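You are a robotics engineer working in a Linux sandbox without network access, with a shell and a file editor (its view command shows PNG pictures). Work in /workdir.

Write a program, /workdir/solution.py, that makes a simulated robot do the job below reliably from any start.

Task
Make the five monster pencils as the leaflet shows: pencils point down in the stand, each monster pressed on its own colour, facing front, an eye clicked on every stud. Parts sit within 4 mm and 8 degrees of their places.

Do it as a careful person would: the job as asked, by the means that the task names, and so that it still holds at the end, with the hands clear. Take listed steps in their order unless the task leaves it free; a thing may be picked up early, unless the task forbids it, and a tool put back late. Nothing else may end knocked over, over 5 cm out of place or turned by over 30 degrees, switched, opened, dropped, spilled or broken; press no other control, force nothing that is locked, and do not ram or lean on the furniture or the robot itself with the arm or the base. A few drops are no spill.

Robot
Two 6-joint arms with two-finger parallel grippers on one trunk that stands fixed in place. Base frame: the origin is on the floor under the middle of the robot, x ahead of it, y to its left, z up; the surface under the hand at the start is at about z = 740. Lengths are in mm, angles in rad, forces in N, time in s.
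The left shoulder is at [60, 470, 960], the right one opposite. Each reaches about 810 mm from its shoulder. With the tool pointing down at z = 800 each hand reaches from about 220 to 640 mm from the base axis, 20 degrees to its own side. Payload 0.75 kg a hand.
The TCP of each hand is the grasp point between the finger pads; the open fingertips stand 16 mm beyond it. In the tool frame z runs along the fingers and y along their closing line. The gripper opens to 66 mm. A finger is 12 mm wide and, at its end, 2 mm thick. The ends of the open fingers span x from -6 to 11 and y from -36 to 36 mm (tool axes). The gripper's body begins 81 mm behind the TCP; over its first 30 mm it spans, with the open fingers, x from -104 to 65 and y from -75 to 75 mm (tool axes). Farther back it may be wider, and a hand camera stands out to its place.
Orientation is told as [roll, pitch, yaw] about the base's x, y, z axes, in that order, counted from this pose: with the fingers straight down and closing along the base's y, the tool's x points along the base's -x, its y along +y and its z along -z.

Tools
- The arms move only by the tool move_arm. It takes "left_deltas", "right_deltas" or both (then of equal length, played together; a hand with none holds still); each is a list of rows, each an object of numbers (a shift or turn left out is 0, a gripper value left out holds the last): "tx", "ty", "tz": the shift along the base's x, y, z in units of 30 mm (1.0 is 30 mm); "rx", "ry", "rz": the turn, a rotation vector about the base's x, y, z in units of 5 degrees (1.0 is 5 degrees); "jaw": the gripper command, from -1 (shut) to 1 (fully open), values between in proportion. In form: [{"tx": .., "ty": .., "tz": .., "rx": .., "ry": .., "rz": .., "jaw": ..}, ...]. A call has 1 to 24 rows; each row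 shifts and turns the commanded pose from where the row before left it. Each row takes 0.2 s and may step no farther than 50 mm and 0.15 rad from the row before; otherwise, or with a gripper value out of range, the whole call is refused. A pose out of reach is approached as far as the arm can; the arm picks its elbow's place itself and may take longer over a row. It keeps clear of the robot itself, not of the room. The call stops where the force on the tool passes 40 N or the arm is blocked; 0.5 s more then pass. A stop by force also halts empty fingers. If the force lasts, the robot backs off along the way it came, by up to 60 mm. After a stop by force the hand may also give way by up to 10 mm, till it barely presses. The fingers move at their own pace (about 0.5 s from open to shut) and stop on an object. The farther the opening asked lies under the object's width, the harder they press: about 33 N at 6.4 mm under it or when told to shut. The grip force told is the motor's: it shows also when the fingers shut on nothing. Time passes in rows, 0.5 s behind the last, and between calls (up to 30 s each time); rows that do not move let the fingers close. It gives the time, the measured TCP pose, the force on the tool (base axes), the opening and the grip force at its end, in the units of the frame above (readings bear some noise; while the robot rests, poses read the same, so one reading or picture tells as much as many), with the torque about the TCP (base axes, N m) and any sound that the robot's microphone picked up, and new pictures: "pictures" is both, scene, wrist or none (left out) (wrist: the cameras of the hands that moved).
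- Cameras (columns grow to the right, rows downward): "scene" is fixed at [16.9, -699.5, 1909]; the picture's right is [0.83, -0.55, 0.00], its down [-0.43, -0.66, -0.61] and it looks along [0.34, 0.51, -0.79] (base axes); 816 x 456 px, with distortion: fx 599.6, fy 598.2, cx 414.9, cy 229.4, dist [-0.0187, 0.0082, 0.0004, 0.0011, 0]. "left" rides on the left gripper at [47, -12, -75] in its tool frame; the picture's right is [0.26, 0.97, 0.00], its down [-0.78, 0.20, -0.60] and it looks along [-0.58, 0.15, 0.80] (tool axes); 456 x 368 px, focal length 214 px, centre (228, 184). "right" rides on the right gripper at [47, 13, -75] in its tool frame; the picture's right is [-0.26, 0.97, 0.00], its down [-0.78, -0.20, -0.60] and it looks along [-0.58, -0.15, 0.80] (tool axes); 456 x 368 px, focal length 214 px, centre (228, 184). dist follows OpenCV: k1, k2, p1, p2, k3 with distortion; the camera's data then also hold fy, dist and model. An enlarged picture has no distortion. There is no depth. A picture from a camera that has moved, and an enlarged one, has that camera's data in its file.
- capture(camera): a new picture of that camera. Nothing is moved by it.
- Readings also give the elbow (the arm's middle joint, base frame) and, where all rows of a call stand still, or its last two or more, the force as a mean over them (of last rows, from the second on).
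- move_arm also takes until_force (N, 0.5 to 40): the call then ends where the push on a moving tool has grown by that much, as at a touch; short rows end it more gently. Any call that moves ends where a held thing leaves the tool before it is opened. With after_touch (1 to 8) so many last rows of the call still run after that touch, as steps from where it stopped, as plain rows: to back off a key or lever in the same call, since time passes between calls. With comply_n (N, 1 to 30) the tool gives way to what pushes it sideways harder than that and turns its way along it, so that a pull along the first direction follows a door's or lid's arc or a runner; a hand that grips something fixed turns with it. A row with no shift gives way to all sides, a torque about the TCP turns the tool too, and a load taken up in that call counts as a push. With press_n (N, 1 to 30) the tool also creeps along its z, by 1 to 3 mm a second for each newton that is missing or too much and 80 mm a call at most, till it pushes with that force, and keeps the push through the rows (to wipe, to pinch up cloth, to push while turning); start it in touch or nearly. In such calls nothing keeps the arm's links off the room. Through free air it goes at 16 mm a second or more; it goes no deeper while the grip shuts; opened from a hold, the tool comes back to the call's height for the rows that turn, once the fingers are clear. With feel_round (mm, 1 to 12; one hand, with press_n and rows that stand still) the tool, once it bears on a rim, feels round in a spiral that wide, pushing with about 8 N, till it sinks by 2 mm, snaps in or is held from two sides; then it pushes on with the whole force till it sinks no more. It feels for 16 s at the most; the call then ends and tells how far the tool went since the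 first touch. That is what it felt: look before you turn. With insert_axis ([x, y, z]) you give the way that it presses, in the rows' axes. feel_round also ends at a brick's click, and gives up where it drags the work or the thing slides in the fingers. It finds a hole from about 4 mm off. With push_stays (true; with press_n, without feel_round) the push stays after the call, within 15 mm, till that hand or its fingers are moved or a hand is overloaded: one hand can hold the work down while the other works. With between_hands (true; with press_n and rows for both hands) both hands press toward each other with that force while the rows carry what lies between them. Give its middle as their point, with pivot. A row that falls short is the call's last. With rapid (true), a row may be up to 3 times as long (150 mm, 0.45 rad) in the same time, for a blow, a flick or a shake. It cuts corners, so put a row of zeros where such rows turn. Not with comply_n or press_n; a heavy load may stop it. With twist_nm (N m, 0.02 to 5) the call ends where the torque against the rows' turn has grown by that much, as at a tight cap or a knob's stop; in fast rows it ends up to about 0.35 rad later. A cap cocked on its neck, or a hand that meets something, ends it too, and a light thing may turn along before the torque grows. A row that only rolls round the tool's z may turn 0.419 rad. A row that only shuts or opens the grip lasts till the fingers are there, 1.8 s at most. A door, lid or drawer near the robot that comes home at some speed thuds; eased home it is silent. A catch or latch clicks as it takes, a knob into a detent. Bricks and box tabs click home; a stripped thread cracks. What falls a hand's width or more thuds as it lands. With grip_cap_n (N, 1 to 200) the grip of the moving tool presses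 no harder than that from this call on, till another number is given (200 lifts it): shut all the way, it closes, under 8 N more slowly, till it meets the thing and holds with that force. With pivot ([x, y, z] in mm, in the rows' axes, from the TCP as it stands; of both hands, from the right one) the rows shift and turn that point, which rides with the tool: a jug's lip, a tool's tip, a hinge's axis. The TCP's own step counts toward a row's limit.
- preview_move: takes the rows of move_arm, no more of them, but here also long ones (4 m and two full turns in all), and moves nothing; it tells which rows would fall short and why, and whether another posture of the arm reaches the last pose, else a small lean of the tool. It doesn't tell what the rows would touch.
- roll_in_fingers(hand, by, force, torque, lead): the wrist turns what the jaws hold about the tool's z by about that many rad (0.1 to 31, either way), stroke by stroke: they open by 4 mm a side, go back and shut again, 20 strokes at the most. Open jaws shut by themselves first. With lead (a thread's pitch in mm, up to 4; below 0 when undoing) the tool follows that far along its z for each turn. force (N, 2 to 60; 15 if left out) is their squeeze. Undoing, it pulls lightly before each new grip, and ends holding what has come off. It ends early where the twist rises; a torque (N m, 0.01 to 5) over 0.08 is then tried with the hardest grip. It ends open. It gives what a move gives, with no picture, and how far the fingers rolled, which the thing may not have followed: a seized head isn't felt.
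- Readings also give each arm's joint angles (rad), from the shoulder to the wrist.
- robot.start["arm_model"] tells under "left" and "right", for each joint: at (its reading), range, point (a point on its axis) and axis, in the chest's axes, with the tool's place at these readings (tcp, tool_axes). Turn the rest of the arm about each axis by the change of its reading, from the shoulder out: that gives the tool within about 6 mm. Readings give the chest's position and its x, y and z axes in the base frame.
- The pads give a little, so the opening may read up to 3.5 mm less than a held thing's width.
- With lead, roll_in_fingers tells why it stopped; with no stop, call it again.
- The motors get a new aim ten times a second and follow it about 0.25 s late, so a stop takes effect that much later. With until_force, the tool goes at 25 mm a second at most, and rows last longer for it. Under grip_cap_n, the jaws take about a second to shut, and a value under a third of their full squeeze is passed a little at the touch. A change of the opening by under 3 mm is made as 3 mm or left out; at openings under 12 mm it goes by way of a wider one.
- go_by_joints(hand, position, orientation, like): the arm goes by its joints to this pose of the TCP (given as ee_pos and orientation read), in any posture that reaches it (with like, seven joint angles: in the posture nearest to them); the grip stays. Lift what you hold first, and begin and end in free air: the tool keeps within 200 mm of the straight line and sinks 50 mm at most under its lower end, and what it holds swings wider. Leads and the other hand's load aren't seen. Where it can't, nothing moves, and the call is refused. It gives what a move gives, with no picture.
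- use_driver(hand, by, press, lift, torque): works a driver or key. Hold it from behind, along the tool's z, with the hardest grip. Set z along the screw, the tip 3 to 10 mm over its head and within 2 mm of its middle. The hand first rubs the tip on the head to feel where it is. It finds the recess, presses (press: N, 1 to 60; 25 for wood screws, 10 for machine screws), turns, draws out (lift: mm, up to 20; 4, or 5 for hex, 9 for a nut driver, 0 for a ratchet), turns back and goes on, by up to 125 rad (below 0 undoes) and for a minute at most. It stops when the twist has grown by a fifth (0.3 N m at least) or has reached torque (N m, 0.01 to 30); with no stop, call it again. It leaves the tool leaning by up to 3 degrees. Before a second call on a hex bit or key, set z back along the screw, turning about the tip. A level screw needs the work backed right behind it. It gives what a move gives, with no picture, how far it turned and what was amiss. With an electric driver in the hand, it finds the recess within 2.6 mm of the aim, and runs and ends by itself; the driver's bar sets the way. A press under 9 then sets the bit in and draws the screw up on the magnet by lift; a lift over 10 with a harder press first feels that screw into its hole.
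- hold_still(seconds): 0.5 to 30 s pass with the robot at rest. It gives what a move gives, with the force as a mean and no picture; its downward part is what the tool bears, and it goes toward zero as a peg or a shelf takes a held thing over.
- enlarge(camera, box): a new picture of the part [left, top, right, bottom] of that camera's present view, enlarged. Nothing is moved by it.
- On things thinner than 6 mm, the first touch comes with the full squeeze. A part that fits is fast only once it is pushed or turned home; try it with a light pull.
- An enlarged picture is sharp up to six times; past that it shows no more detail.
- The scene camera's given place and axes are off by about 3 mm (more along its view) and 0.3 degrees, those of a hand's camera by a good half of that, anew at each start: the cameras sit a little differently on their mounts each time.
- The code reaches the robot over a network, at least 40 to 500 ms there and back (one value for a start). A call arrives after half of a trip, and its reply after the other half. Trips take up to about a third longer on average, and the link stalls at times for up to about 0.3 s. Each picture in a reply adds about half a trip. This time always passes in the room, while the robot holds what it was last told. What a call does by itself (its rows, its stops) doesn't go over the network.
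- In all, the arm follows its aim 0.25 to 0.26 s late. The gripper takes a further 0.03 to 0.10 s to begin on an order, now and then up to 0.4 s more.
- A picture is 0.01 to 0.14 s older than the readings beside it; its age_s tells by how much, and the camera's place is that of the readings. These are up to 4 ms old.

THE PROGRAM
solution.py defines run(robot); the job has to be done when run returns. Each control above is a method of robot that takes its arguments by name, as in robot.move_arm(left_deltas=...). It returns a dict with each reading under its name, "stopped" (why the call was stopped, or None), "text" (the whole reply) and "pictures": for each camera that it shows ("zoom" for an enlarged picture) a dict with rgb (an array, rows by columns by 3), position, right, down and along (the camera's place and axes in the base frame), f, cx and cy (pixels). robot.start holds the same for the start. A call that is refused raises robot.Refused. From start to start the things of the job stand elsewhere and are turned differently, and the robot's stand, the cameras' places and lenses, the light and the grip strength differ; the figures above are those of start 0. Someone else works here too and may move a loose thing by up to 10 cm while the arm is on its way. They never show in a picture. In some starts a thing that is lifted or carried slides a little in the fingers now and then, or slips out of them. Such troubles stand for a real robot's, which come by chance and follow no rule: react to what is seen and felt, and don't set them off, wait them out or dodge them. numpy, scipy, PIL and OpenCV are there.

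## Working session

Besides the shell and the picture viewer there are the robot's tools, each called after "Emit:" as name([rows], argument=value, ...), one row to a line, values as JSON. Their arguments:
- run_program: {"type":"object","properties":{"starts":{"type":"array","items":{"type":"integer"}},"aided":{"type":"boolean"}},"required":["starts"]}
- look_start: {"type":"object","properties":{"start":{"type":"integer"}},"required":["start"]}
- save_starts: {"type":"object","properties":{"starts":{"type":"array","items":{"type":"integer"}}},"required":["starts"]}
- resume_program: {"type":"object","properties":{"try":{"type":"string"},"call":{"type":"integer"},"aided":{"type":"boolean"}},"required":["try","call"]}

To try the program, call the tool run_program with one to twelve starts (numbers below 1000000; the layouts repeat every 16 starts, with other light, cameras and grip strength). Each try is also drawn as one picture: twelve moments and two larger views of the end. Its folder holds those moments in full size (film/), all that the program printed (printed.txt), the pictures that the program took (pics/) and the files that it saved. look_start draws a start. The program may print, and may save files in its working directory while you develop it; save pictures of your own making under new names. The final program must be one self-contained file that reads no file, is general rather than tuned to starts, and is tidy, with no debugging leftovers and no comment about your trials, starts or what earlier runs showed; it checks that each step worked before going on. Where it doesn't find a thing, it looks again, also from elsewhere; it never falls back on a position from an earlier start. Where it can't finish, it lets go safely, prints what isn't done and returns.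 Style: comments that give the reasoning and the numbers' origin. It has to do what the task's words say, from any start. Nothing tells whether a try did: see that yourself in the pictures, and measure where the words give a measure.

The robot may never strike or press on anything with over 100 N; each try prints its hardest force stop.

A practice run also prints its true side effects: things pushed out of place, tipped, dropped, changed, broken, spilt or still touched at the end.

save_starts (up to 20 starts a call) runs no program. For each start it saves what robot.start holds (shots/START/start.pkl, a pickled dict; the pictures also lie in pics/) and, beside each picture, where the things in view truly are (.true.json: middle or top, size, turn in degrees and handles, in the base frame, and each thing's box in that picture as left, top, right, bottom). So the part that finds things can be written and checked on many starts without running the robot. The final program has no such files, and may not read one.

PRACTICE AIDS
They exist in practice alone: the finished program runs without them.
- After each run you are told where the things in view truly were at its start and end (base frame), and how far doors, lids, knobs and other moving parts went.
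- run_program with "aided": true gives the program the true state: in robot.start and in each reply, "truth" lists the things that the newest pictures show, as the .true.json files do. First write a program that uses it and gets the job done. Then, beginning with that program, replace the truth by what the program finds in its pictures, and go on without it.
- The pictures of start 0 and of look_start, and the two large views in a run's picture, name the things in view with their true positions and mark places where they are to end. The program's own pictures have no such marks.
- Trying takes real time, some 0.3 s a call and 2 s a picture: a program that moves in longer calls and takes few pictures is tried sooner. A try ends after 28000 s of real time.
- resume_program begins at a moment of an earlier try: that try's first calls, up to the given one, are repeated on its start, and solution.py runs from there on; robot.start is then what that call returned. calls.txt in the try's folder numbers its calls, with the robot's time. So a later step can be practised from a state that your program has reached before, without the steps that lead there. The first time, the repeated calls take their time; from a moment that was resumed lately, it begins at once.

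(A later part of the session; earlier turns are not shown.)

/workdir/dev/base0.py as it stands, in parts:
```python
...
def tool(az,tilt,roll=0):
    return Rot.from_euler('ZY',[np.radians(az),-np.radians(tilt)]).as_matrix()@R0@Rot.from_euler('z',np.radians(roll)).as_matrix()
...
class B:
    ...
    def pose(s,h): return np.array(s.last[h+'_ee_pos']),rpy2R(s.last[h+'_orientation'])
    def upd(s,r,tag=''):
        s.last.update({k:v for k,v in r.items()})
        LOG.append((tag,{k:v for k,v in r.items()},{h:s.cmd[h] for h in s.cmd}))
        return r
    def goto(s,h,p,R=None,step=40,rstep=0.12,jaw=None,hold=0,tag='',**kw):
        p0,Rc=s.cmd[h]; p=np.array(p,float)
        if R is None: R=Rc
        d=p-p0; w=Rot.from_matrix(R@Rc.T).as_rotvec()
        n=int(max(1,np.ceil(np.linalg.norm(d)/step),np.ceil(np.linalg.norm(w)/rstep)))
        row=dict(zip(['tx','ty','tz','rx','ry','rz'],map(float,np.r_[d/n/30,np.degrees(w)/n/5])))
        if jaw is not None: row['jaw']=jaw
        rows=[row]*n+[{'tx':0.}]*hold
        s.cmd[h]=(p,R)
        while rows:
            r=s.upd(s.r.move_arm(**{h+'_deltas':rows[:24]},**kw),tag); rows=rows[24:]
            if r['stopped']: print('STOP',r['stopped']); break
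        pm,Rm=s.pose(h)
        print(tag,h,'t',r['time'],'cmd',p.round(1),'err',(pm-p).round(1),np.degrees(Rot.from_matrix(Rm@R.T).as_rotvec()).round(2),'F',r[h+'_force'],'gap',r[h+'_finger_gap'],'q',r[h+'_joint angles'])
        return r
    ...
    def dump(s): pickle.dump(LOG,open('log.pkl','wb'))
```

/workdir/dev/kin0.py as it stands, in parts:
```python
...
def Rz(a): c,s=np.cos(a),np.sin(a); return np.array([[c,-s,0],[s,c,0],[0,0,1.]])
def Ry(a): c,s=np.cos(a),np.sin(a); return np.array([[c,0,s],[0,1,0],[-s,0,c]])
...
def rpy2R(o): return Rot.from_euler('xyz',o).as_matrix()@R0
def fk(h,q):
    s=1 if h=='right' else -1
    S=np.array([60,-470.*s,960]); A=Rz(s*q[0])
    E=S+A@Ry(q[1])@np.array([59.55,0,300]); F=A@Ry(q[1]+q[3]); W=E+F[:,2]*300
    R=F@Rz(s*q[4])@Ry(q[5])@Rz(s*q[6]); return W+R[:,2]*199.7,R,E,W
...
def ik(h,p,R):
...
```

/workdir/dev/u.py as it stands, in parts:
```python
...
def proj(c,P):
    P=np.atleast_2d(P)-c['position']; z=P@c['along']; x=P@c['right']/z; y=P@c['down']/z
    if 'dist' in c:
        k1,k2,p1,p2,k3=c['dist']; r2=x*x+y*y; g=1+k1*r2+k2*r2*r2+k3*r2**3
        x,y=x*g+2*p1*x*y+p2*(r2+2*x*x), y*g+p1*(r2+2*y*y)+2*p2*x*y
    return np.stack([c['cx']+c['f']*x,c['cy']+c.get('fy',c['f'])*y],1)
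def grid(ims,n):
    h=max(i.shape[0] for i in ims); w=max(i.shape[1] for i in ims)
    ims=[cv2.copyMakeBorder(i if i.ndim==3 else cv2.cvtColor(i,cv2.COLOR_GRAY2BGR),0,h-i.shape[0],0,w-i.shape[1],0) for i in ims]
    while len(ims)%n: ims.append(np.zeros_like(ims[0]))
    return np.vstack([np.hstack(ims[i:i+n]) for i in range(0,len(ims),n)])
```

```bash
cd /workdir; cat > dev/ba.py <<'E'
import sys; sys.path.insert(0,'/workdir/dev')
from u import *; from kin0 import *
run=sys.argv[1]
V,T=pickle.load(open(f'/tmp/{run}_tr.pkl','rb'))
ci=np.array([i for t in T for i,_ in t]); pi=np.array([k for k,t in enumerate(T) for _ in t]); n=np.array([V[i]['n'][j] for t in T for i,j in t])
R=np.array([v['R'] for v in V]); C=np.array([v['c'] for v in V]); Rr,Cr=R.copy(),C.copy(); f=np.array([v['p']['f'] for v in V])
d=np.einsum('kij,kj->ki',R[ci],np.c_[n,np.ones(len(n))]); d/=np.linalg.norm(d,axis=1)[:,None]
M=np.eye(3)-d[:,:,None]*d[:,None]; A=np.zeros((len(T),3,3)); b=np.zeros((len(T),3)); np.add.at(A,pi,M); np.add.at(b,pi,np.einsum('kij,kj->ki',M,C[ci]))
X=np.linalg.solve(A+1e-3*np.eye(3),(b+1e-3*np.array([700,0,800]))[...,None])[...,0]
def sk(v): o=np.zeros(v.shape+(3,)); o[...,0,1]=-v[...,2];o[...,0,2]=v[...,1];o[...,1,0]=v[...,2];o[...,1,2]=-v[...,0];o[...,2,0]=-v[...,1];o[...,2,1]=v[...,0]; return o
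sg=np.array([[np.radians(.3)]*3+[3]*3 if v['h']=='scene' else [np.radians(4)]*3+[10]*3 for v in V])
nc=len(V)
for it in range(60):
    sc=max(.5,20*.8**it)
    D=X[pi]-C[ci]; Y=np.einsum('kji,kj->ki',R[ci],D); z=np.maximum(Y[:,2],30); r=(Y[:,:2]/z[:,None]-n)*f[ci,None]
    P=np.zeros((len(z),2,3)); P[:,0,0]=P[:,1,1]=1/z; P[:,:,2]=-Y[:,:2]/z[:,None]**2; P=f[ci,None,None]*P@R[ci].transpose(0,2,1)
    Jc=np.concatenate([P@sk(D),-P],2); w=1/(1+(r**2).sum(1)/sc**2)/.4**2*(Y[:,2]>30)
    U=np.zeros((nc,6,6)); np.add.at(U,ci,w[:,None,None]*Jc.transpose(0,2,1)@Jc); gc=np.zeros((nc,6)); np.add.at(gc,ci,w[:,None]*np.einsum('kij,ki->kj',Jc,r))
    e=np.c_[Rot.from_matrix(R@Rr.transpose(0,2,1)).as_rotvec(),C-Cr]; U+=np.eye(6)/sg[:,None]**2; gc+=e/sg**2
    Vv=np.zeros((len(T),3,3)); np.add.at(Vv,pi,w[:,None,None]*P.transpose(0,2,1)@P); Vv+=1e-4*np.eye(3); gp=np.zeros((len(T),3)); np.add.at(gp,pi,w[:,None]*np.einsum('kij,ki->kj',P,r))
    W=np.zeros((nc,len(T),6,3)); W[ci,pi]=w[:,None,None]*Jc.transpose(0,2,1)@P
    Vi=np.linalg.inv(Vv); WV=(W@Vi[None]).transpose(0,2,1,3).reshape(nc*6,-1); Wf=W.transpose(0,2,1,3).reshape(nc*6,-1)
    from scipy.linalg import block_diag
    S=block_diag(*U)-WV@Wf.T; dc=-np.linalg.solve(S,gc.ravel()-WV@gp.ravel()); dp=-np.einsum('kij,kj->ki',Vi,gp+(Wf.T@dc).reshape(-1,3))
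    dc=dc.reshape(-1,6); R=Rot.from_rotvec(dc[:,:3]).as_matrix()@R; C=C+dc[:,3:]; X+=dp
print('median px',np.median(np.linalg.norm(r,axis=1)))
sd=np.sqrt(np.diag(np.linalg.inv(S))).reshape(-1,6)
for i,v in enumerate(V):
    v['Rt'],v['ct'],v['sd']=R[i],C[i],sd[i]
    if v['h']=='scene': print('scene',np.degrees(e[i,:3]).round(2),e[i,3:].round(1)); continue
    h=v['h']; Rt=rpy2R(v['r'][h+'_orientation']); t=np.array(v['r'][h+'_ee_pos']); dR=R[i]@Rr[i].T
    if len(sys.argv)>2: print(h[0],np.round(v['r'][h+'_joint angles'],1)[[0,1,3,4,5,6]],'w',np.degrees(e[i,:3]).round(1),'tool',np.degrees(Rt.T@e[i,:3]).round(1),'dtcp',(C[i]+dR@(t-Cr[i])-t).round(0),sd[i,3:].max().round())
pickle.dump((V,X),open(f'/tmp/{run}_ba.pkl','wb'))
E
time python3 dev/ba.py 005_start0 v;  python3 dev/ba.py 005_start6
```

```text
median px 0.2761767843123339
r [ 0.6  0.2  1.7 -0.1  1.1 -0.3] w [ 0.1  0.8 -1.2] tool [-0.6  0.5  1.2] dtcp [-3. -2.  1.] 2.0
r [ 1.3  0.4  1.2 -0.6  1.2  2.2] w [-0.1  1.1 -1.1] tool [ 1.1 -0.   1.1] dtcp [ 2. -4. -0.] 2.0
r [ 0.5  0.2  1.8  0.3  0.9 -0.9] w [ 0.4  1.2 -1. ] tool [-0.9  0.1  1.4] dtcp [-3. -2.  3.] 2.0
r [ 0.5 -0.1  2.3  1.   0.7 -0.9] w [ 0.8  1.2 -0.6] tool [-0.9 -0.   1.3] dtcp [ 0. -0.  2.] 3.0
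r [ 1.3  0.7  0.8 -0.7  1.9 -0.1] w [ 0.   0.7 -1.1] tool [-0.8  0.8  0.5] dtcp [-2. -5. -1.] 1.0
r [ 0.4 -0.1  2.4  1.5  0.7 -1.1] w [ 1.1  0.7 -0.6] tool [-0.7 -0.5  1.2] dtcp [0. 1. 5.] 2.0
r [ 0.5  0.1  2.1  0.8  0.4 -1.3] w [ 0.7  1.2 -0.7] tool [-0.6 -0.1  1.4] dtcp [-2. -2.  2.] 2.0
r [ 0.4 -0.1  2.3  0.4  0.6 -0.6] w [ 0.6  0.6 -0.9] tool [-0.3 -0.   1.2] dtcp [-2.  0.  1.] 2.0
r [ 1.1  0.5  1.8 -1.1  1.1  0.7] w [ 0.2 -0.1 -1.6] tool [0.1 1.2 1.1] dtcp [-1. -6. -1.] 2.0
r [ 1.4  0.5  1.4 -0.7  1.1  1. ] w [-0.1  0.6 -1.3] tool [0.4 0.9 1.1] dtcp [ 0. -5. -2.] 2.0
r [ 0.4  0.1  2.1  0.8  0.6 -0.8] w [ 0.8  1.  -0.7] tool [-0.6 -0.   1.3] dtcp [-1.  0.  2.] 2.0
r [ 0.9  0.2  1.5 -0.3  1.5 -0.2] w [ 2.4  0.3 -0.7] tool [-1.5 -1.7  1. ] dtcp [ -6. -12.   4.] 2.0
r [ 1.3  0.9  0.7 -0.6  1.5  0.8] w [-0.2  0.7 -1.2] tool [0.2 1.1 0.8] dtcp [-1. -5. -2.] 2.0
r [ 0.9  0.   1.7 -0.4  1.2  0.2] w [ 0.1  0.9 -1.2] tool [-0.5  0.9  1.1] dtcp [-2. -3. -1.] 2.0
r [ 0.9  0.3  1.5 -0.2  1.1  0.3] w [ 0.1  0.9 -1. ] tool [-0.3  0.8  1.1] dtcp [-2. -4. -1.] 1.0
r [ 1.   0.4  1.4 -0.5  0.9  1.5] w [ 0.1  0.9 -1.3] tool [0.8 0.5 1.2] dtcp [ 0. -3. -1.] 1.0
r [ 0.9  0.8  0.6 -0.   1.6  1.6] w [-0.7  1.2 -1. ] tool [1.3 0.3 1. ] dtcp [ 1. -0.  1.] 2.0
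r [ 1.1  0.3  1.7 -0.8  1.   0.3] w [ 0.2  0.5 -1.4] tool [-0.3  0.8  1.2] dtcp [-1. -6. -2.] 2.0
r [ 1.1  0.9  0.9 -0.7  1.6  1.1] w [ 0.2  0.6 -1.1] tool [0.3 1.  0.7] dtcp [-2. -4. -1.] 1.0
r [ 1.1  0.9  1.  -1.4  1.7 -1. ] w [ 0.7  0.4 -1.2] tool [-1.2 -0.4  0.5] dtcp [-1. -9.  0.] 1.0
r [ 1.1  0.1  2.1  0.6 -0.5  2.2] w [ 0.2  1.6 -0.4] tool [ 0.2 -1.   1.4] dtcp [ 4. -5. -1.] 2.0
r [ 1.5  0.3  1.7 -1.6  1.2 -2. ] w [ 0.6  0.8 -1.5] tool [-0.5 -1.5  0.9] dtcp [ 5. -7.  2.] 1.0
r [ 1.3  0.3  1.7 -1.7  1.2 -1.9] w [ 0.8  0.6 -1.4] tool [-0.6 -1.3  1. ] dtcp [ 4. -8.  3.] 1.0
r [ 0.8 -0.1  2.6  0.  -0.8  2.7] w [ 0.1  1.4 -0.9] tool [-0.4 -1.2  1.1] dtcp [ 5. -6.  0.] 2.0
r [ 0.8  0.2  2.4 -0.1 -1.   2.6] w [-0.1  1.4 -0.9] tool [-0.3 -1.3  1. ] dtcp [ 6. -6.  1.] 1.0
r [ 0.7  0.1  2.  -1.  -0.4 -2.5] w [ 0.1  1.  -1.4] tool [-0.9 -0.7  1.3] dtcp [ 7. -6.  1.] 2.0
l [ 1.3 -0.2  2.6 -1.3  0.9  0.7] w [-1.2 -0.2  4.4] tool [-0.4  2.8 -3.6] dtcp [3. 9. 0.] 2.0
l [ 1.   0.1  1.8 -0.5  1.   0.5] w [-0.4  1.9  3.8] tool [ 0.1  2.3 -3.6] dtcp [-2.  6. -2.] 2.0
l [ 0.8 -0.4  2.2  0.2  0.9  0.2] w [-0.5  3.3  2.8] tool [ 0.7  1.8 -3.9] dtcp [-3. -0. -0.] 2.0
l [ 0.9 -0.1  1.6 -0.3  1.4  0.3] w [-0.5  1.5  3.1] tool [ 0.6  1.5 -3. ] dtcp [-7.  4. -5.] 3.0
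l [ 1.   0.5  1.1 -0.3  0.9  1.7] w [-0.6  2.8  2.9] tool [-1.8  0.8 -3.7] dtcp [ 2.  6. -3.] 2.0
l [ 0.6 -0.4  2.5  0.4  0.4 -1. ] w [-1.5  3.3  2.8] tool [ 1.5  0.3 -4.3] dtcp [-3.  1. -1.] 2.0
l [ 1.4  0.7  1.2 -0.8  1.8  0.8] w [-0.5 -0.3  3.7] tool [-0.6  2.7 -2.5] dtcp [ 0.  6. -2.] 2.0
l [ 0.7  0.5  1.6 -0.   0.5  0.8] w [-0.8  3.2  3.2] tool [-0.9  1.9 -4.1] dtcp [-1.  4.  1.] 3.0
l [ 0.6  0.   1.5  0.1  1.4 -0.8] w [-0.5  2.7  2.7] tool [ 2.1  0.1 -3.2] dtcp [-4.  3. -0.] 2.0
l [ 1.   0.4  1.4 -0.7  1.2 -0.3] w [-0.8  1.2  3.9] tool [ 1.9  1.5 -3.4] dtcp [-2.  7. -2.] 2.0
l [ 1.3  0.9  0.6 -0.5  1.7  0.7] w [0.1 1.2 3.5] tool [-0.2  2.5 -2.7] dtcp [-0.  4. -1.] 1.0
l [ 0.6 -0.2  1.9  0.5  1.1 -0.1] w [-0.6  3.6  1.8] tool [ 1.5  1.3 -3.5] dtcp [-2.  1.  2.] 2.0
l [ 0.5  0.3  1.3  0.1  1.5 -0.5] w [-0.8  2.4  2.6] tool [ 2.1  0.5 -2.9] dtcp [-5.  2.  0.] 2.0
l [0.8 0.4 1.6 0.2 0.4 0.4] w [-0.9  3.7  2.5] tool [-0.3  1.8 -4.2] dtcp [-1.  5. -0.] 1.0
l [ 0.6  0.2  1.6 -0.   1.1 -0.5] w [-0.8  2.5  3.2] tool [ 2.   0.7 -3.5] dtcp [-4.  3. -1.] 2.0
l [ 0.4  0.4  1.4  0.4  1.2 -0.1] w [-0.4  0.4  2.5] tool [ 0.4 -0.7 -2.4] dtcp [-10.  -1.  -3.] 3.0
l [ 0.7  0.3  1.3 -0.   1.2 -0.8] w [-0.7  2.9  2.9] tool [ 2.3  0.4 -3.5] dtcp [-4.  4. -0.] 2.0
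l [ 1.2  0.2  1.3 -0.3  1.5 -0. ] w [0.6 2.  3.4] tool [ 1.5  2.2 -3. ] dtcp [-2.  4.  1.] 2.0
l [0.8 0.8 0.6 0.2 1.4 1.4] w [-0.3  2.9  1.9] tool [-1.   1.7 -2.9] dtcp [-1.  5. -0.] 2.0
l [ 1.   0.2  2.5  0.7 -1.3  2.7] w [-2.   2.8  1.3] tool [ 1.2 -2.  -2.8] dtcp [ 6.  8. -7.] 2.0
l [ 1.3  0.6  1.3 -1.6  1.4 -1.2] w [-2.5  0.3  2.8] tool [ 2.7 -0.3 -2.7] dtcp [ 5. 12. -2.] 2.0
l [ 1.4  0.6  1.6 -1.5  1.6 -0.3] w [-2.2 -0.8  2.8] tool [ 2.3  1.7 -2.3] dtcp [ 3. 12. -1.] 2.0
l [ 1.3  0.7  1.1 -1.4  1.5 -1. ] w [-2.2  0.4  2.9] tool [ 2.7  0.1 -2.5] dtcp [ 3. 11. -4.] 2.0
l [ 1.3  0.2  2.   0.9 -0.8  1.7] w [-1.2  3.6  0.7] tool [-1.  -1.5 -3.4] dtcp [ 6.  4. -6.] 2.0
l [ 0.6  0.   2.9 -0.2 -1.4  2.4] w [-0.7  3.2  2.1] tool [ 0.4 -2.7 -2.7] dtcp [ 8.  7. -3.] 2.0
l [ 1.   0.3  2.5  0.6 -1.3 -2.8] w [-2.1  2.7  1.5] tool [ 2.4 -0.6 -2.8] dtcp [ 6.  9. -7.] 2.0
scene [0.06 0.07 0.08] [-2.7  0.8 -2.1]
median px 0.22756842241434125
scene [ 0.15  0.46 -0.48] [-1.7 -1.2 -0.4]
real	0m1.229s
user	0m2.045s
sys	0m0.218s
```

```bash
cd /workdir; cat > dev/fit.py <<'E'
import sys; sys.path.insert(0,'/workdir/dev')
from u import *; from kin0 import *
from scipy.optimize import least_squares
np.set_printoptions(suppress=True,precision=2,linewidth=160)
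def torq(h,q):
    s=1 if h=='right' else -1
    p,R,E,W=fk(h,q); S=np.array([60,-470.*s,960]); A=Rz(s*q[0]); F=A@Ry(q[1]+q[3]); g=np.array([0,0,-1.])
    ms=[(.8,(S+E)/2),(.9,(E+W)/2),(.9,W+R[:,2]*70-R[:,0]*10)]
    ax=[(A[:,1],S,0),(A[:,1],E,1),(s*F[:,2],W,2),((F@Rz(s*q[4]))[:,1],W,2),(s*R[:,2],W,2)]
    return np.array([sum(m*np.cross(c-o,g)@a for m,c in ms[k:]) for a,o,k in ax])*.00981
I=[0,1,3,4,5,6]
for run in sys.argv[1:]:
  V,X=pickle.load(open(f'/tmp/{run}_ba.pkl','rb'))
  D=[v for v in V if v['h']!='scene' and v['sd'][3:].max()<2.3]
  for v in D:
    h=v['h']; v['q']=np.array(v['r'][h+'_joint angles']); v['tq']=torq(h,v['q']); p,R,_,_=fk(h,v['q'])
    v['mR']=R.T@v['R']; v['mp']=R.T@(v['c']-p)
  for name,use in (('offs',[1,0,0,0]),('offs+mount',[1,1,0,0]),('offs+mount+sag',[1,1,1,0]),('+play',[1,1,1,1])):
    def res(x,raw=False):
        o=[]; G=Rot.from_rotvec(np.radians(x[:3])).as_matrix()
        for v in D:
            y=x[7:29] if v['h']=='left' else x[29:]; q=v['q'].copy(); q[I]+=np.radians(y[:6])*use[0]; q[I[1:]]+=np.radians(y[12:17]*v['tq']*use[2]+y[17:22]*np.tanh(v['tq']*30)*use[3])
            p,R,_,_=fk(v['h'],q); Rc=R@Rot.from_rotvec(np.radians(y[6:9])*use[1]).as_matrix(); c=p+Rc@v['mp']+R@y[9:12]*use[1]; Rc=Rc@v['mR']
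            c0=np.array([500,0,850]); ct=c0+G@(v['ct']-c0)*(1+x[6]/100)+x[3:6]
            o.append(np.r_[np.degrees(Rot.from_matrix(G@v['Rt']@Rc.T).as_rotvec()),ct-c])
        o=np.array(o)
        return o if raw else np.r_[(o/[.2,.2,.2,1,1,1]).ravel(),x/5]
    x=least_squares(res,np.zeros(51),loss='soft_l1').x; o=res(x,True)
    print(run,name,'rms',np.sqrt((o**2).mean(0)),'max',np.abs(o).max(0))
    if use[2]: print('   G',x[:7]); [print('  ',y[:6],y[6:9],y[9:12],y[12:17],y[17:]) for y in (x[7:29],x[29:])]
E
python3 dev/fit.py 005_start0 005_start6
```

```text
005_start0 offs rms [0.14 0.16 0.1  1.25 1.32 1.37] max [0.64 0.55 0.26 3.16 3.5  2.84]
005_start0 offs+mount rms [0.12 0.12 0.08 0.49 0.82 0.88] max [0.47 0.42 0.25 1.34 1.91 2.43]
005_start0 offs+mount+sag rms [0.1  0.11 0.08 0.49 0.83 0.83] max [0.39 0.38 0.18 1.3  2.22 2.45]
   G [ 0.13  0.04 -0.02 -2.84  1.18 -0.12  0.21]
   [-0.63 -0.13  0.11  1.58  1.71  1.13] [-0.02  0.1  -1.13] [ 0.89 -1.44 -2.24] [ 0.01  0.   -0.42 -0.11 -0.81] [-0. -0. -0.  0.  0.]
   [-0.22 -0.47  0.04  0.75  0.77  0.34] [ 0.01 -0.17  0.34] [ 1.16  2.29 -0.61] [0.02 0.08 0.32 0.08 0.44] [0. 0. 0. 0. 0.]
005_start0 +play rms [0.1  0.11 0.07 0.48 0.83 0.83] max [0.4  0.39 0.17 1.27 2.18 2.47]
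   G [ 0.12  0.04 -0.01 -2.85  1.2  -0.15  0.2 ]
   [-0.63 -0.07  0.04  1.59  1.71  1.13] [-0.02  0.1  -1.13] [ 0.89 -1.44 -2.26] [ 0.01  0.01 -0.46 -0.03 -0.07] [-0.07  0.04  0.01 -0.03 -0.05]
   [-0.22 -0.24  0.    0.74  0.76  0.34] [ 0.01 -0.16  0.35] [ 1.17  2.31 -0.6 ] [ 0.02  0.09  0.4   0.17 -0.84] [-0.24  0.   -0.02 -0.02  0.08]
005_start6 offs rms [0.11 0.25 0.22 1.58 1.82 1.05] max [0.55 1.39 1.49 9.44 8.   4.04]
005_start6 offs+mount rms [0.1  0.2  0.22 1.41 1.25 0.8 ] max [0.52 1.23 1.45 9.43 7.77 3.55]
005_start6 offs+mount+sag rms [0.09 0.2  0.22 1.42 1.26 0.76] max [0.45 1.23 1.46 9.55 7.79 3.33]
   G [-0.09 -0.44  1.15  2.78  8.86 -0.4   0.46]
   [-0.76 -0.03  0.02  1.2   2.02  0.97] [-0.01 -0.03 -0.97] [ 1.3  -0.48 -0.98] [ 0.   -0.01 -0.11  0.05 -0.09] [-0. -0.  0. -0.  0.]
   [ 1.22  0.29  0.16 -2.61 -0.36 -3.49] [ 0.06 -0.08 -3.5 ] [-2.71 -1.47  5.48] [-0.02 -0.02  0.19 -0.04 -0.03] [0. 0. 0. 0. 0.]
005_start6 +play rms [0.09 0.2  0.22 1.43 1.25 0.76] max [0.43 1.21 1.47 9.6  7.82 3.32]
   G [-0.08 -0.44  1.15  2.83  8.89 -0.37  0.46]
   [-0.76 -0.02 -0.01  1.22  2.03  0.96] [-0.01 -0.04 -0.96] [ 1.23 -0.49 -0.97] [ 0.   -0.   -0.38  0.08 -0.32] [-0.02 -0.01  0.08 -0.01  0.01]
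   [ 1.22  0.15  0.09 -2.61 -0.36 -3.49] [ 0.06 -0.09 -3.5 ] [-2.78 -1.51  5.52] [-0.02 -0.03  0.07 -0.18 -0.82] [0.15 0.09 0.05 0.04 0.05]
```

```bash
cd /workdir; cat > dev/t3.py <<'E'
def rows_for(h,P):
    rows=[]
    for (p0,Ra),(p1,Rb) in zip(P[:-1],P[1:]):
        rows.append(dict(zip(['tx','ty','tz','rx','ry','rz'],map(float,np.r_[(p1-p0)/30,np.degrees(Rot.from_matrix(Rb@Ra.T).as_rotvec())/5]))))
    return rows
def run(robot):
    b=B(robot); out=open('o.txt','w')
    def qm(h,q):
        p,R=b.pose(h); return min(ik(h,p,R),key=lambda x:np.abs(x-q).sum())
    def path(h,Q,tag,q):
        P=[b.cmd[h]]+[fk(h,x)[:2] for x in Q]; r=b.upd(robot.move_arm(**{h+'_deltas':rows_for(h,P)}),tag); b.cmd[h]=P[-1]
        rep(h,tag,q,Q[-1])
    def rep(h,tag,q,c):
        print(tag,b.last['time'],'c-q',((c-q)*1000).round()[[0,1,3,4,5,6]],'m-q',((qm(h,q)-q)*1000).round()[[0,1,3,4,5,6]],'mm',(b.pose(h)[0]-fk(h,q)[0]).round(1),file=out)
    h='right'
    for p,R in (([450,-200,850],tool(0,30)),([480,-60,1000],tool(30,40))):
        p=np.array(p,float); q=ik(h,p,R)[0]; b.goto(h,p,R); rep(h,'arrive',q,q)
        for k in range(3): b.upd(robot.hold_still(seconds=2)); rep(h,'hold',q,q)
        c=q.copy()
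        for k in range(6):
            c=c+(q-qm(h,q)); path(h,[c,c],'corr',q)
        A=np.array([10,30,0,25,15,15,15])*1e-3
        for n,rep_ in ((12,2),(24,1),(8,3)):
            b.goto(h,p+[-30,-30,-40],R); b.goto(h,p,R); rep(h,'arrive',q,q)
            path(h,[q+A*(1-k/(n-1))*(-1)**k for k in range(n) for _ in range(rep_)],f'dith{n}',q)
            b.upd(robot.hold_still(seconds=1)); rep(h,'hold',q,q)
    for j in (1,3,0,5):
        for v in (-15,-30,-45,-30,-15,0,15,30,15,0):
            c=q.copy(); c[j]+=v*1e-3*(1 if j in(1,3) else .5); path(h,[c,c,c],f'j{j}',q)
E
cat dev/kin0.py dev/base0.py dev/t3.py | sed 's/^        print(tag,h,/        0 and print(tag,h,/' > solution.py
```

```text
(no output)
```

Emit:
run_program(starts=[0])

```text
start 0: the program crashed; ended at 23 s after 13 calls; force stops 0; side effects: none; picture: runs/006_start0/film.png
truly, at the start (base frame, mm): class pencil middle [507.0, 347.0, 767.0], turned -90.0 degrees; class pencil middle [507.0, 233.0, 767.0], turned -90.0 degrees; class pencil middle [507.0, 385.0, 767.0], turned -90.0 degrees; class pencil middle [507.0, 309.0, 767.0], turned -90.0 degrees; class pencil middle [507.0, 271.0, 767.0], turned -90.0 degrees; knitted monster middle [530.0, -242.0, 792.0], turned -81.0 degrees; snap-on eye middle [442.0, -101.0, 758.0], turned -98.0 degrees; knitted monster middle [615.0, -205.0, 792.0], turned -90.0 degrees; snap-on eye middle [432.0, -172.0, 758.0], turned -107.0 degrees; snap-on eye middle [432.0, -223.0, 758.0], turned -126.0 degrees; knitted monster middle [530.0, -317.0, 792.0], turned -93.0 degrees; snap-on eye middle [432.0, -276.0, 758.0], turned -97.0 degrees; snap-on eye middle [377.0, -145.0, 758.0], turned -126.0 degrees; knitted monster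 middle [615.0, -355.0, 792.0], turned -104.0 degrees; snap-on eye middle [377.0, -199.0, 758.0], turned -50.0 degrees; knitted monster middle [615.0, -280.0, 792.0], turned -85.0 degrees
truly, at the end (base frame, mm): class pencil middle [507.0, 347.0, 767.0], turned -90.0 degrees; class pencil middle [507.0, 233.0, 767.0], turned -90.0 degrees; class pencil middle [507.0, 385.0, 767.0], turned -90.0 degrees; class pencil middle [507.0, 309.0, 767.0], turned -90.0 degrees; class pencil middle [507.0, 271.0, 767.0], turned -90.0 degrees; knitted monster middle [530.0, -242.0, 792.0], turned -81.0 degrees; snap-on eye middle [442.0, -101.0, 758.0], turned -98.0 degrees; knitted monster middle [615.0, -205.0, 792.0], turned -90.0 degrees; snap-on eye middle [432.0, -172.0, 758.0], turned -107.0 degrees; snap-on eye middle [432.0, -223.0, 758.0], turned -126.0 degrees; knitted monster middle [530.0, -317.0, 792.0], turned -93.0 degrees; snap-on eye middle [432.0, -276.0, 758.0], turned -97.0 degrees; snap-on eye middle [377.0, -145.0, 758.0], turned -126.0 degrees; knitted monster middle [615.0, -355.0, 792.0], turned -104.0 degrees; snap-on eye middle [377.0, -199.0, 758.0], turned -50.0 degrees; knitted monster middle [615.0, -280.0, 792.0], turned -85.0 degrees
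Traceback (most recent call last):
  File "solution.py", line 85, in run
    path(h,[q+A*(1-k/(n-1))*(-1)**k for k in range(n) for _ in range(rep_)],f'dith{n}',q)
    ~~~~^^^^^^^^^^^^^^^^^^^^^^^^^^^^^^^^^^^^^^^^^^^^^^^^^^^^^^^^^^^^^^^^^^^^^^^^^^^^^^^^^
  File "solution.py", line 71, in path
    P=[b.cmd[h]]+[fk(h,x)[:2] for x in Q]; r=b.upd(robot.move_arm(**{h+'_deltas':rows_for(h,P)}),tag); b.cmd[h]=P[-1]
                                                   ~~~~~~~~~~~~~~^^^^^^^^^^^^^^^^^^^^^^^^^^^^^^^
Refused: row 3 steps farther than a row can; nothing moved
```

```bash
cd /workdir; cat runs/006_start0/o.txt | sed 's/\. / /g; s/\.\]/]/g; s/  */ /g'
```

```text
arrive 1.8 c-q [0 0 0 0 0 0] m-q [ 5 -17 -7 22 14 -21] mm [-1.1 3 8.6]
hold 4.8 c-q [0 0 0 0 0 0] m-q [ 2 -14 -3 13 8 -17] mm [-0.3 1.7 6.8]
hold 7.8 c-q [0 0 0 0 0 0] m-q [ 3 -13 -3 11 8 -16] mm [-0.4 1.5 6.1]
hold 10.9 c-q [0 0 0 0 0 0] m-q [ 2 -12 -3 13 7 -18] mm [-0.4 1.3 5.3]
corr 12.4 c-q [ -2 12 3 -13 -7 18] m-q [ -1 -5 3 -5 -10 -1] mm [0.6 1 1.8]
corr 13.8 c-q [-1 16 -1 -9 3 19] m-q [ 0 -0 2 -6 -6 7] mm [0.2 0.5 0 ]
corr 15.2 c-q [-1 17 -3 -3 9 11] m-q [-0 -0 5 -6 -6 8] mm [-0.4 -0.3 -0.9]
corr 16.7 c-q [-1 17 -8 3 15 3] m-q [-0 -0 5 5 4 2] mm [-2 -2 -1.9]
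corr 18.1 c-q [ -1 17 -13 -2 11 2] m-q [-1 0 3 1 2 -5] mm [-0.7 -1.7 -1.1]
corr 19.6 c-q [ 1 17 -16 -3 8 7] m-q [-1 1 2 1 4 -4] mm [-0.5 -1.6 -1 ]
arrive 22.6 c-q [0 0 0 0 0 0] m-q [ -6 0 26 1 -18 -10] mm [-4.8 -5.3 -7.5]
```

Emit:
run_program(starts=[0], aided=true)

```text
start 0: the program ran to its end; ended at 157 s after 80 calls; force stops 0; side effects: none; picture: runs/007_start0/film.png
truly, at the start (base frame, mm): class pencil middle [507.0, 347.0, 767.0], turned -90.0 degrees; class pencil middle [507.0, 233.0, 767.0], turned -90.0 degrees; class pencil middle [507.0, 385.0, 767.0], turned -90.0 degrees; class pencil middle [507.0, 309.0, 767.0], turned -90.0 degrees; class pencil middle [507.0, 271.0, 767.0], turned -90.0 degrees; knitted monster middle [530.0, -242.0, 792.0], turned -81.0 degrees; snap-on eye middle [442.0, -101.0, 758.0], turned -98.0 degrees; knitted monster middle [615.0, -205.0, 792.0], turned -90.0 degrees; snap-on eye middle [432.0, -172.0, 758.0], turned -107.0 degrees; snap-on eye middle [432.0, -223.0, 758.0], turned -126.0 degrees; knitted monster middle [530.0, -317.0, 792.0], turned -93.0 degrees; snap-on eye middle [432.0, -276.0, 758.0], turned -97.0 degrees; snap-on eye middle [377.0, -145.0, 758.0], turned -126.0 degrees; knitted monster middle [615.0, -355.0, 792.0], turned -104.0 degrees; snap-on eye middle [377.0, -199.0, 758.0], turned -50.0 degrees; knitted monster middle [615.0, -280.0, 792.0], turned -85.0 degrees
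truly, at the end (base frame, mm): class pencil middle [507.0, 347.0, 767.0], turned -90.0 degrees; class pencil middle [507.0, 233.0, 767.0], turned -90.0 degrees; class pencil middle [507.0, 385.0, 767.0], turned -90.0 degrees; class pencil middle [507.0, 309.0, 767.0], turned -90.0 degrees; class pencil middle [507.0, 271.0, 767.0], turned -90.0 degrees; knitted monster middle [530.0, -242.0, 792.0], turned -81.0 degrees; snap-on eye middle [442.0, -101.0, 758.0], turned -98.0 degrees; knitted monster middle [615.0, -205.0, 792.0], turned -90.0 degrees; snap-on eye middle [432.0, -172.0, 758.0], turned -107.0 degrees; snap-on eye middle [432.0, -223.0, 758.0], turned -126.0 degrees; knitted monster middle [530.0, -317.0, 792.0], turned -93.0 degrees; snap-on eye middle [432.0, -276.0, 758.0], turned -97.0 degrees; snap-on eye middle [377.0, -145.0, 758.0], turned -126.0 degrees; knitted monster middle [615.0, -355.0, 792.0], turned -104.0 degrees; snap-on eye middle [377.0, -199.0, 758.0], turned -50.0 degrees; knitted monster middle [615.0, -280.0, 792.0], turned -85.0 degrees
```

```bash
cd /workdir; cat runs/007_start0/o.txt | sed 's/\. / /g; s/\.\]/]/g; s/  */ /g' | tail -n +9
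```

```text
arrive 16.4 c-q [0 0 0 0 0 0] m-q [ -3 1 25 -5 -11 -2] mm [-5.1 -5.5 -7.4]
dith12 22.3 c-q [0 0 0 0 0 0] m-q [ -2 -3 14 10 -6 -11] mm [-3.3 -2.5 -2.9]
hold 24.3 c-q [0 0 0 0 0 0] m-q [ -3 -4 12 13 -7 -15] mm [-2.9 -2.2 -2.4]
arrive 27.1 c-q [0 0 0 0 0 0] m-q [ -6 -4 23 2 -14 -6] mm [-3.9 -5 -4.6]
dith24 33.0 c-q [0 0 0 0 0 0] m-q [-1 -5 13 -4 -9 -5] mm [-2 -1.9 -1.3]
hold 35.0 c-q [0 0 0 0 0 0] m-q [-1 -5 13 -3 -8 -6] mm [-1.9 -1.9 -1.2]
arrive 37.8 c-q [0 0 0 0 0 0] m-q [ -4 -5 22 2 -16 -11] mm [-3.9 -3.4 -3.9]
dith8 43.7 c-q [0 0 0 0 0 0] m-q [-0 -1 10 -1 -7 1] mm [-2 -1.1 -2 ]
hold 45.7 c-q [0 0 0 0 0 0] m-q [-0 -2 10 -0 -7 0] mm [-2 -1.1 -1.9]
arrive 47.9 c-q [0 0 0 0 0 0] m-q [ -5 -13 23 13 -11 -8] mm [-2.1 -3.5 -1 ]
hold 50.9 c-q [0 0 0 0 0 0] m-q [ -5 -10 17 21 -12 -18] mm [-1.8 -1.8 -0.5]
corr 52.4 c-q [ 5 10 -17 -21 12 18] m-q [-3 -4 7 2 -8 -9] mm [ 0.3 -0.9 0.5]
corr 53.8 c-q [ 8 14 -23 -24 20 27] m-q [ 1 6 -12 1 13 0] mm [ 0.4 0.5 -0.5]
corr 55.2 c-q [ 7 8 -12 -24 6 26] m-q [ 1 7 -13 1 6 -1] mm [0.9 2 0.5]
corr 56.7 c-q [ 6 1 1 -26 1 28] m-q [ 1 7 -2 1 -0 -1] mm [-0.1 1.1 -3.5]
corr 58.1 c-q [ 4 -6 2 -27 1 29] m-q [ 0 7 -0 3 -1 -2] mm [-0.2 0.8 -4.3]
corr 59.5 c-q [ 4 -14 3 -30 2 31] m-q [-0 7 3 -5 -5 7] mm [ 0.7 0.1 -4.5]
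arrive 62.3 c-q [0 0 0 0 0 0] m-q [ -3 -10 12 25 -5 -26] mm [-2.8 -1 0.4]
dith12 68.2 c-q [0 0 0 0 0 0] m-q [ -5 7 6 28 -4 -30] mm [-1.1 -0.2 -7.2]
hold 70.3 c-q [0 0 0 0 0 0] m-q [ -5 7 5 27 -3 -30] mm [-0.9 -0 -6.7]
arrive 73.1 c-q [0 0 0 0 0 0] m-q [ -5 -14 21 28 -10 -32] mm [-3.1 -2.4 -0.2]
dith24 78.9 c-q [0 0 0 0 0 0] m-q [ -6 1 1 28 -1 -27] mm [-0.4 -0.2 -1.9]
hold 81.0 c-q [0 0 0 0 0 0] m-q [ -6 1 2 29 -5 -26] mm [-0.2 -0.1 -1.9]
arrive 83.8 c-q [0 0 0 0 0 0] m-q [ -5 -11 17 26 -12 -25] mm [-2.4 -1.2 -0.1]
dith8 89.6 c-q [0 0 0 0 0 0] m-q [ -4 15 2 29 -7 -28] mm [-0.5 1.7 -9.9]
hold 91.7 c-q [0 0 0 0 0 0] m-q [ -5 15 2 33 -8 -32] mm [-0.4 1.6 -9.6]
j1 93.4 c-q [ 0 -15 0 0 0 0] m-q [ -5 13 3 32 -4 -33] mm [-1 0.8 -9.6]
j1 95.0 c-q [ 0 -30 0 0 0 0] m-q [ -5 2 2 26 -2 -31] mm [-0.6 -0.2 -2.8]
j1 96.6 c-q [ 0 -45 0 0 0 0] m-q [ -4 -12 2 26 -3 -30] mm [-1.2 -0.2 5.3]
j1 98.2 c-q [ 0 -30 0 0 0 0] m-q [ -5 -12 0 25 -4 -30] mm [-0.7 0.2 6.3]
j1 99.9 c-q [ 0 -15 0 0 0 0] m-q [ -5 -12 1 30 -5 -31] mm [-0.9 0.5 6.3]
j1 101.6 c-q [0 0 0 0 0 0] m-q [ -5 -8 2 21 -8 -26] mm [0 0.2 4.2]
j1 103.2 c-q [ 0 15 0 0 0 0] m-q [ -5 7 4 24 -12 -28] mm [ 0.2 0.9 -5.4]
j1 104.7 c-q [ 0 30 0 0 0 0] m-q [ -5 22 4 23 -8 -26] mm [ 0.2 0.8 -14.3]
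j1 106.5 c-q [ 0 15 0 0 0 0] m-q [ -5 22 3 26 -6 -29] mm [ 0.1 0.9 -14.5]
j1 108.1 c-q [0 0 0 0 0 0] m-q [ -5 22 2 23 -2 -26] mm [ 0 0.4 -14.5]
j3 109.7 c-q [ 0 0 -15 0 0 0] m-q [ -5 21 -3 24 -4 -27] mm [ 0.8 1.4 -11.6]
j3 111.3 c-q [ 0 0 -30 0 0 0] m-q [ -4 20 -24 24 -1 -24] mm [ 3.4 4.5 -2.9]
j3 112.9 c-q [ 0 0 -45 0 0 0] m-q [ -5 21 -33 25 -1 -26] mm [4.8 6 0.6]
j3 114.5 c-q [ 0 0 -30 0 0 0] m-q [ -6 20 -33 27 -2 -28] mm [5.1 5.9 1.5]
j3 116.2 c-q [ 0 0 -15 0 0 0] m-q [ -5 20 -19 18 -5 -19] mm [ 3.7 3.6 -4 ]
j3 117.8 c-q [0 0 0 0 0 0] m-q [ -4 19 -11 26 0 -25] mm [ 1.2 2.5 -7.9]
j3 119.4 c-q [ 0 0 15 0 0 0] m-q [ -4 17 12 17 -3 -19] mm [ -1.2 -1.7 -15.6]
j3 121.2 c-q [ 0 0 30 0 0 0] m-q [ -5 19 24 26 -1 -26] mm [ -3.6 -3.5 -21.5]
j3 122.8 c-q [ 0 0 15 0 0 0] m-q [ -5 18 26 25 -2 -25] mm [ -3.7 -3.7 -21.9]
j3 124.3 c-q [0 0 0 0 0 0] m-q [ -5 17 7 25 -2 -24] mm [ -1 -0.7 -13.7]
j0 126.0 c-q [-7 0 0 0 0 0] m-q [-12 16 7 33 -3 -36] mm [ 1.2 -2.9 -13.1]
j0 127.7 c-q [-15 0 0 0 0 0] m-q [-18 16 5 30 -1 -32] mm [ 4 -5.5 -12.5]
j0 129.3 c-q [-22 0 0 0 0 0] m-q [-26 16 5 32 -3 -33] mm [ 7.4 -8.4 -12.1]
j0 130.9 c-q [-15 0 0 0 0 0] m-q [-23 15 5 23 -3 -21] mm [ 6.9 -8.1 -11.7]
j0 132.5 c-q [-7 0 0 0 0 0] m-q [-13 16 3 23 -3 -21] mm [ 3.3 -3.5 -11 ]
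j0 134.2 c-q [0 0 0 0 0 0] m-q [ -5 15 3 19 -2 -19] mm [ 0.2 -0.4 -10.6]
j0 135.8 c-q [7 0 0 0 0 0] m-q [ 2 15 3 17 -3 -19] mm [ -2.3 2.5 -10 ]
j0 137.4 c-q [15 0 0 0 0 0] m-q [ 8 15 2 25 -2 -25] mm [-5.4 5.5 -9.9]
j0 139.0 c-q [7 0 0 0 0 0] m-q [ 2 14 4 31 -5 -37] mm [ -3.8 3.8 -10.1]
j0 140.7 c-q [0 0 0 0 0 0] m-q [ -2 14 2 26 -2 -31] mm [-1.6 1.7 -9.9]
j5 142.3 c-q [ 0 0 0 0 -7 0] m-q [ -1 14 1 24 -8 -30] mm [-0.9 2.7 -8.7]
j5 144.0 c-q [ 0 0 0 0 -15 0] m-q [ -5 13 3 31 -16 -32] mm [-0.1 2.6 -8.3]
j5 145.6 c-q [ 0 0 0 0 -22 0] m-q [ -6 14 2 33 -19 -34] mm [ 0.5 3.1 -7.8]
j5 147.2 c-q [ 0 0 0 0 -15 0] m-q [ -5 13 1 31 -20 -34] mm [ 0.8 3.2 -7.3]
j5 148.8 c-q [ 0 0 0 0 -7 0] m-q [ -5 12 4 20 -14 -21] mm [ 1 1.2 -7.7]
j5 150.4 c-q [0 0 0 0 0 0] m-q [ -5 12 3 23 -7 -25] mm [ 0.2 0.6 -8 ]
j5 152.1 c-q [0 0 0 0 7 0] m-q [ -5 12 3 23 -6 -26] mm [-0.1 0.5 -8.6]
j5 153.6 c-q [ 0 0 0 0 15 0] m-q [ -5 11 5 27 5 -32] mm [ -1.3 -1.4 -10.2]
j5 155.3 c-q [0 0 0 0 7 0] m-q [ -5 12 4 30 8 -30] mm [ -1.9 -1.2 -10.4]
j5 156.9 c-q [0 0 0 0 0 0] m-q [ -5 11 4 30 1 -31] mm [-1.1 -0.5 -9.3]
```

```bash
cd /workdir; cat > dev/meas.py <<'E'
import sys; sys.path.insert(0,'/workdir/dev')
from u import *; from kin0 import *
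from scipy.optimize import least_squares
np.set_printoptions(suppress=True,precision=1,linewidth=160)
V,X=pickle.load(open('/tmp/005_start0_ba.pkl','rb'))
G=Rot.from_rotvec(np.radians([0.13,0.04,-0.02])).as_matrix(); c0=np.array([500,0,850]); T=lambda x:c0+(x-c0)@G.T*1.0021+[-2.84,1.18,-0.12]
C=[]
for v in V:
    if v['h']=='scene' or v['sd'][3:].max()>2.2: continue
    R=G@v['Rt']; C.append(dict(position=T(v['ct']),right=R[:,0],down=R[:,1],along=R[:,2],f=v['p']['f'],cx=v['p']['cx']-.5,cy=v['p']['cy']-.5,rgb=v['p']['rgb']))
def ortho(z,xr,yr,s):
    Xg,Yg=np.meshgrid(np.arange(xr[1],xr[0],-s),np.arange(yr[1],yr[0],-s),indexing='ij'); P=np.stack([Xg.ravel(),Yg.ravel(),np.full(Xg.size,z)],1); st=[]
    for c in C:
        uv=proj(c,P).astype(np.float32).reshape(*Xg.shape,2); im=cv2.remap(c['rgb'],uv[...,0],uv[...,1],cv2.INTER_CUBIC).astype(np.float32)
        d=np.linalg.norm(P-c['position'],axis=1).reshape(Xg.shape); im[(im.max(2)<50)|(d>380)|(((P-c['position'])@c['along']).reshape(Xg.shape)<30)]=np.nan; st.append(im)
    return np.nan_to_num(np.nanmedian(st,0)).astype(np.uint8)[:,:,::-1]
import warnings; warnings.simplefilter('ignore')
ims=[ortho(z,(470,570),(-170,210),.5) for z in (800,803,806,809)]
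big=ortho(748.5,(300,700),(-420,460),.58)
cv2.imwrite('/tmp/a.png',np.vstack([grid(ims,2)[:,:1518],big[:,:1518]]))
X=T(X); m=(X[:,0]>650)&(X[:,0]<950)&(X[:,2]>750)&(np.abs(X[:,1])<300); P=X[m]
for k in range(8):
    c=P.mean(0); n=np.linalg.svd(P-c)[2][2]; e=np.abs((P-c)@n); P=P[e<max(2*e.std()+e.mean(),2)]
print('leaflet',c,n*100,P.min(0),P.max(0),len(P))
E
python3 dev/meas.py
```

```text
leaflet [814.5  36.7 937.4] [-86.5   3.4  50. ] [ 703.  -181.5  757.9] [ 858.4  245.7 1003.2] 332
```

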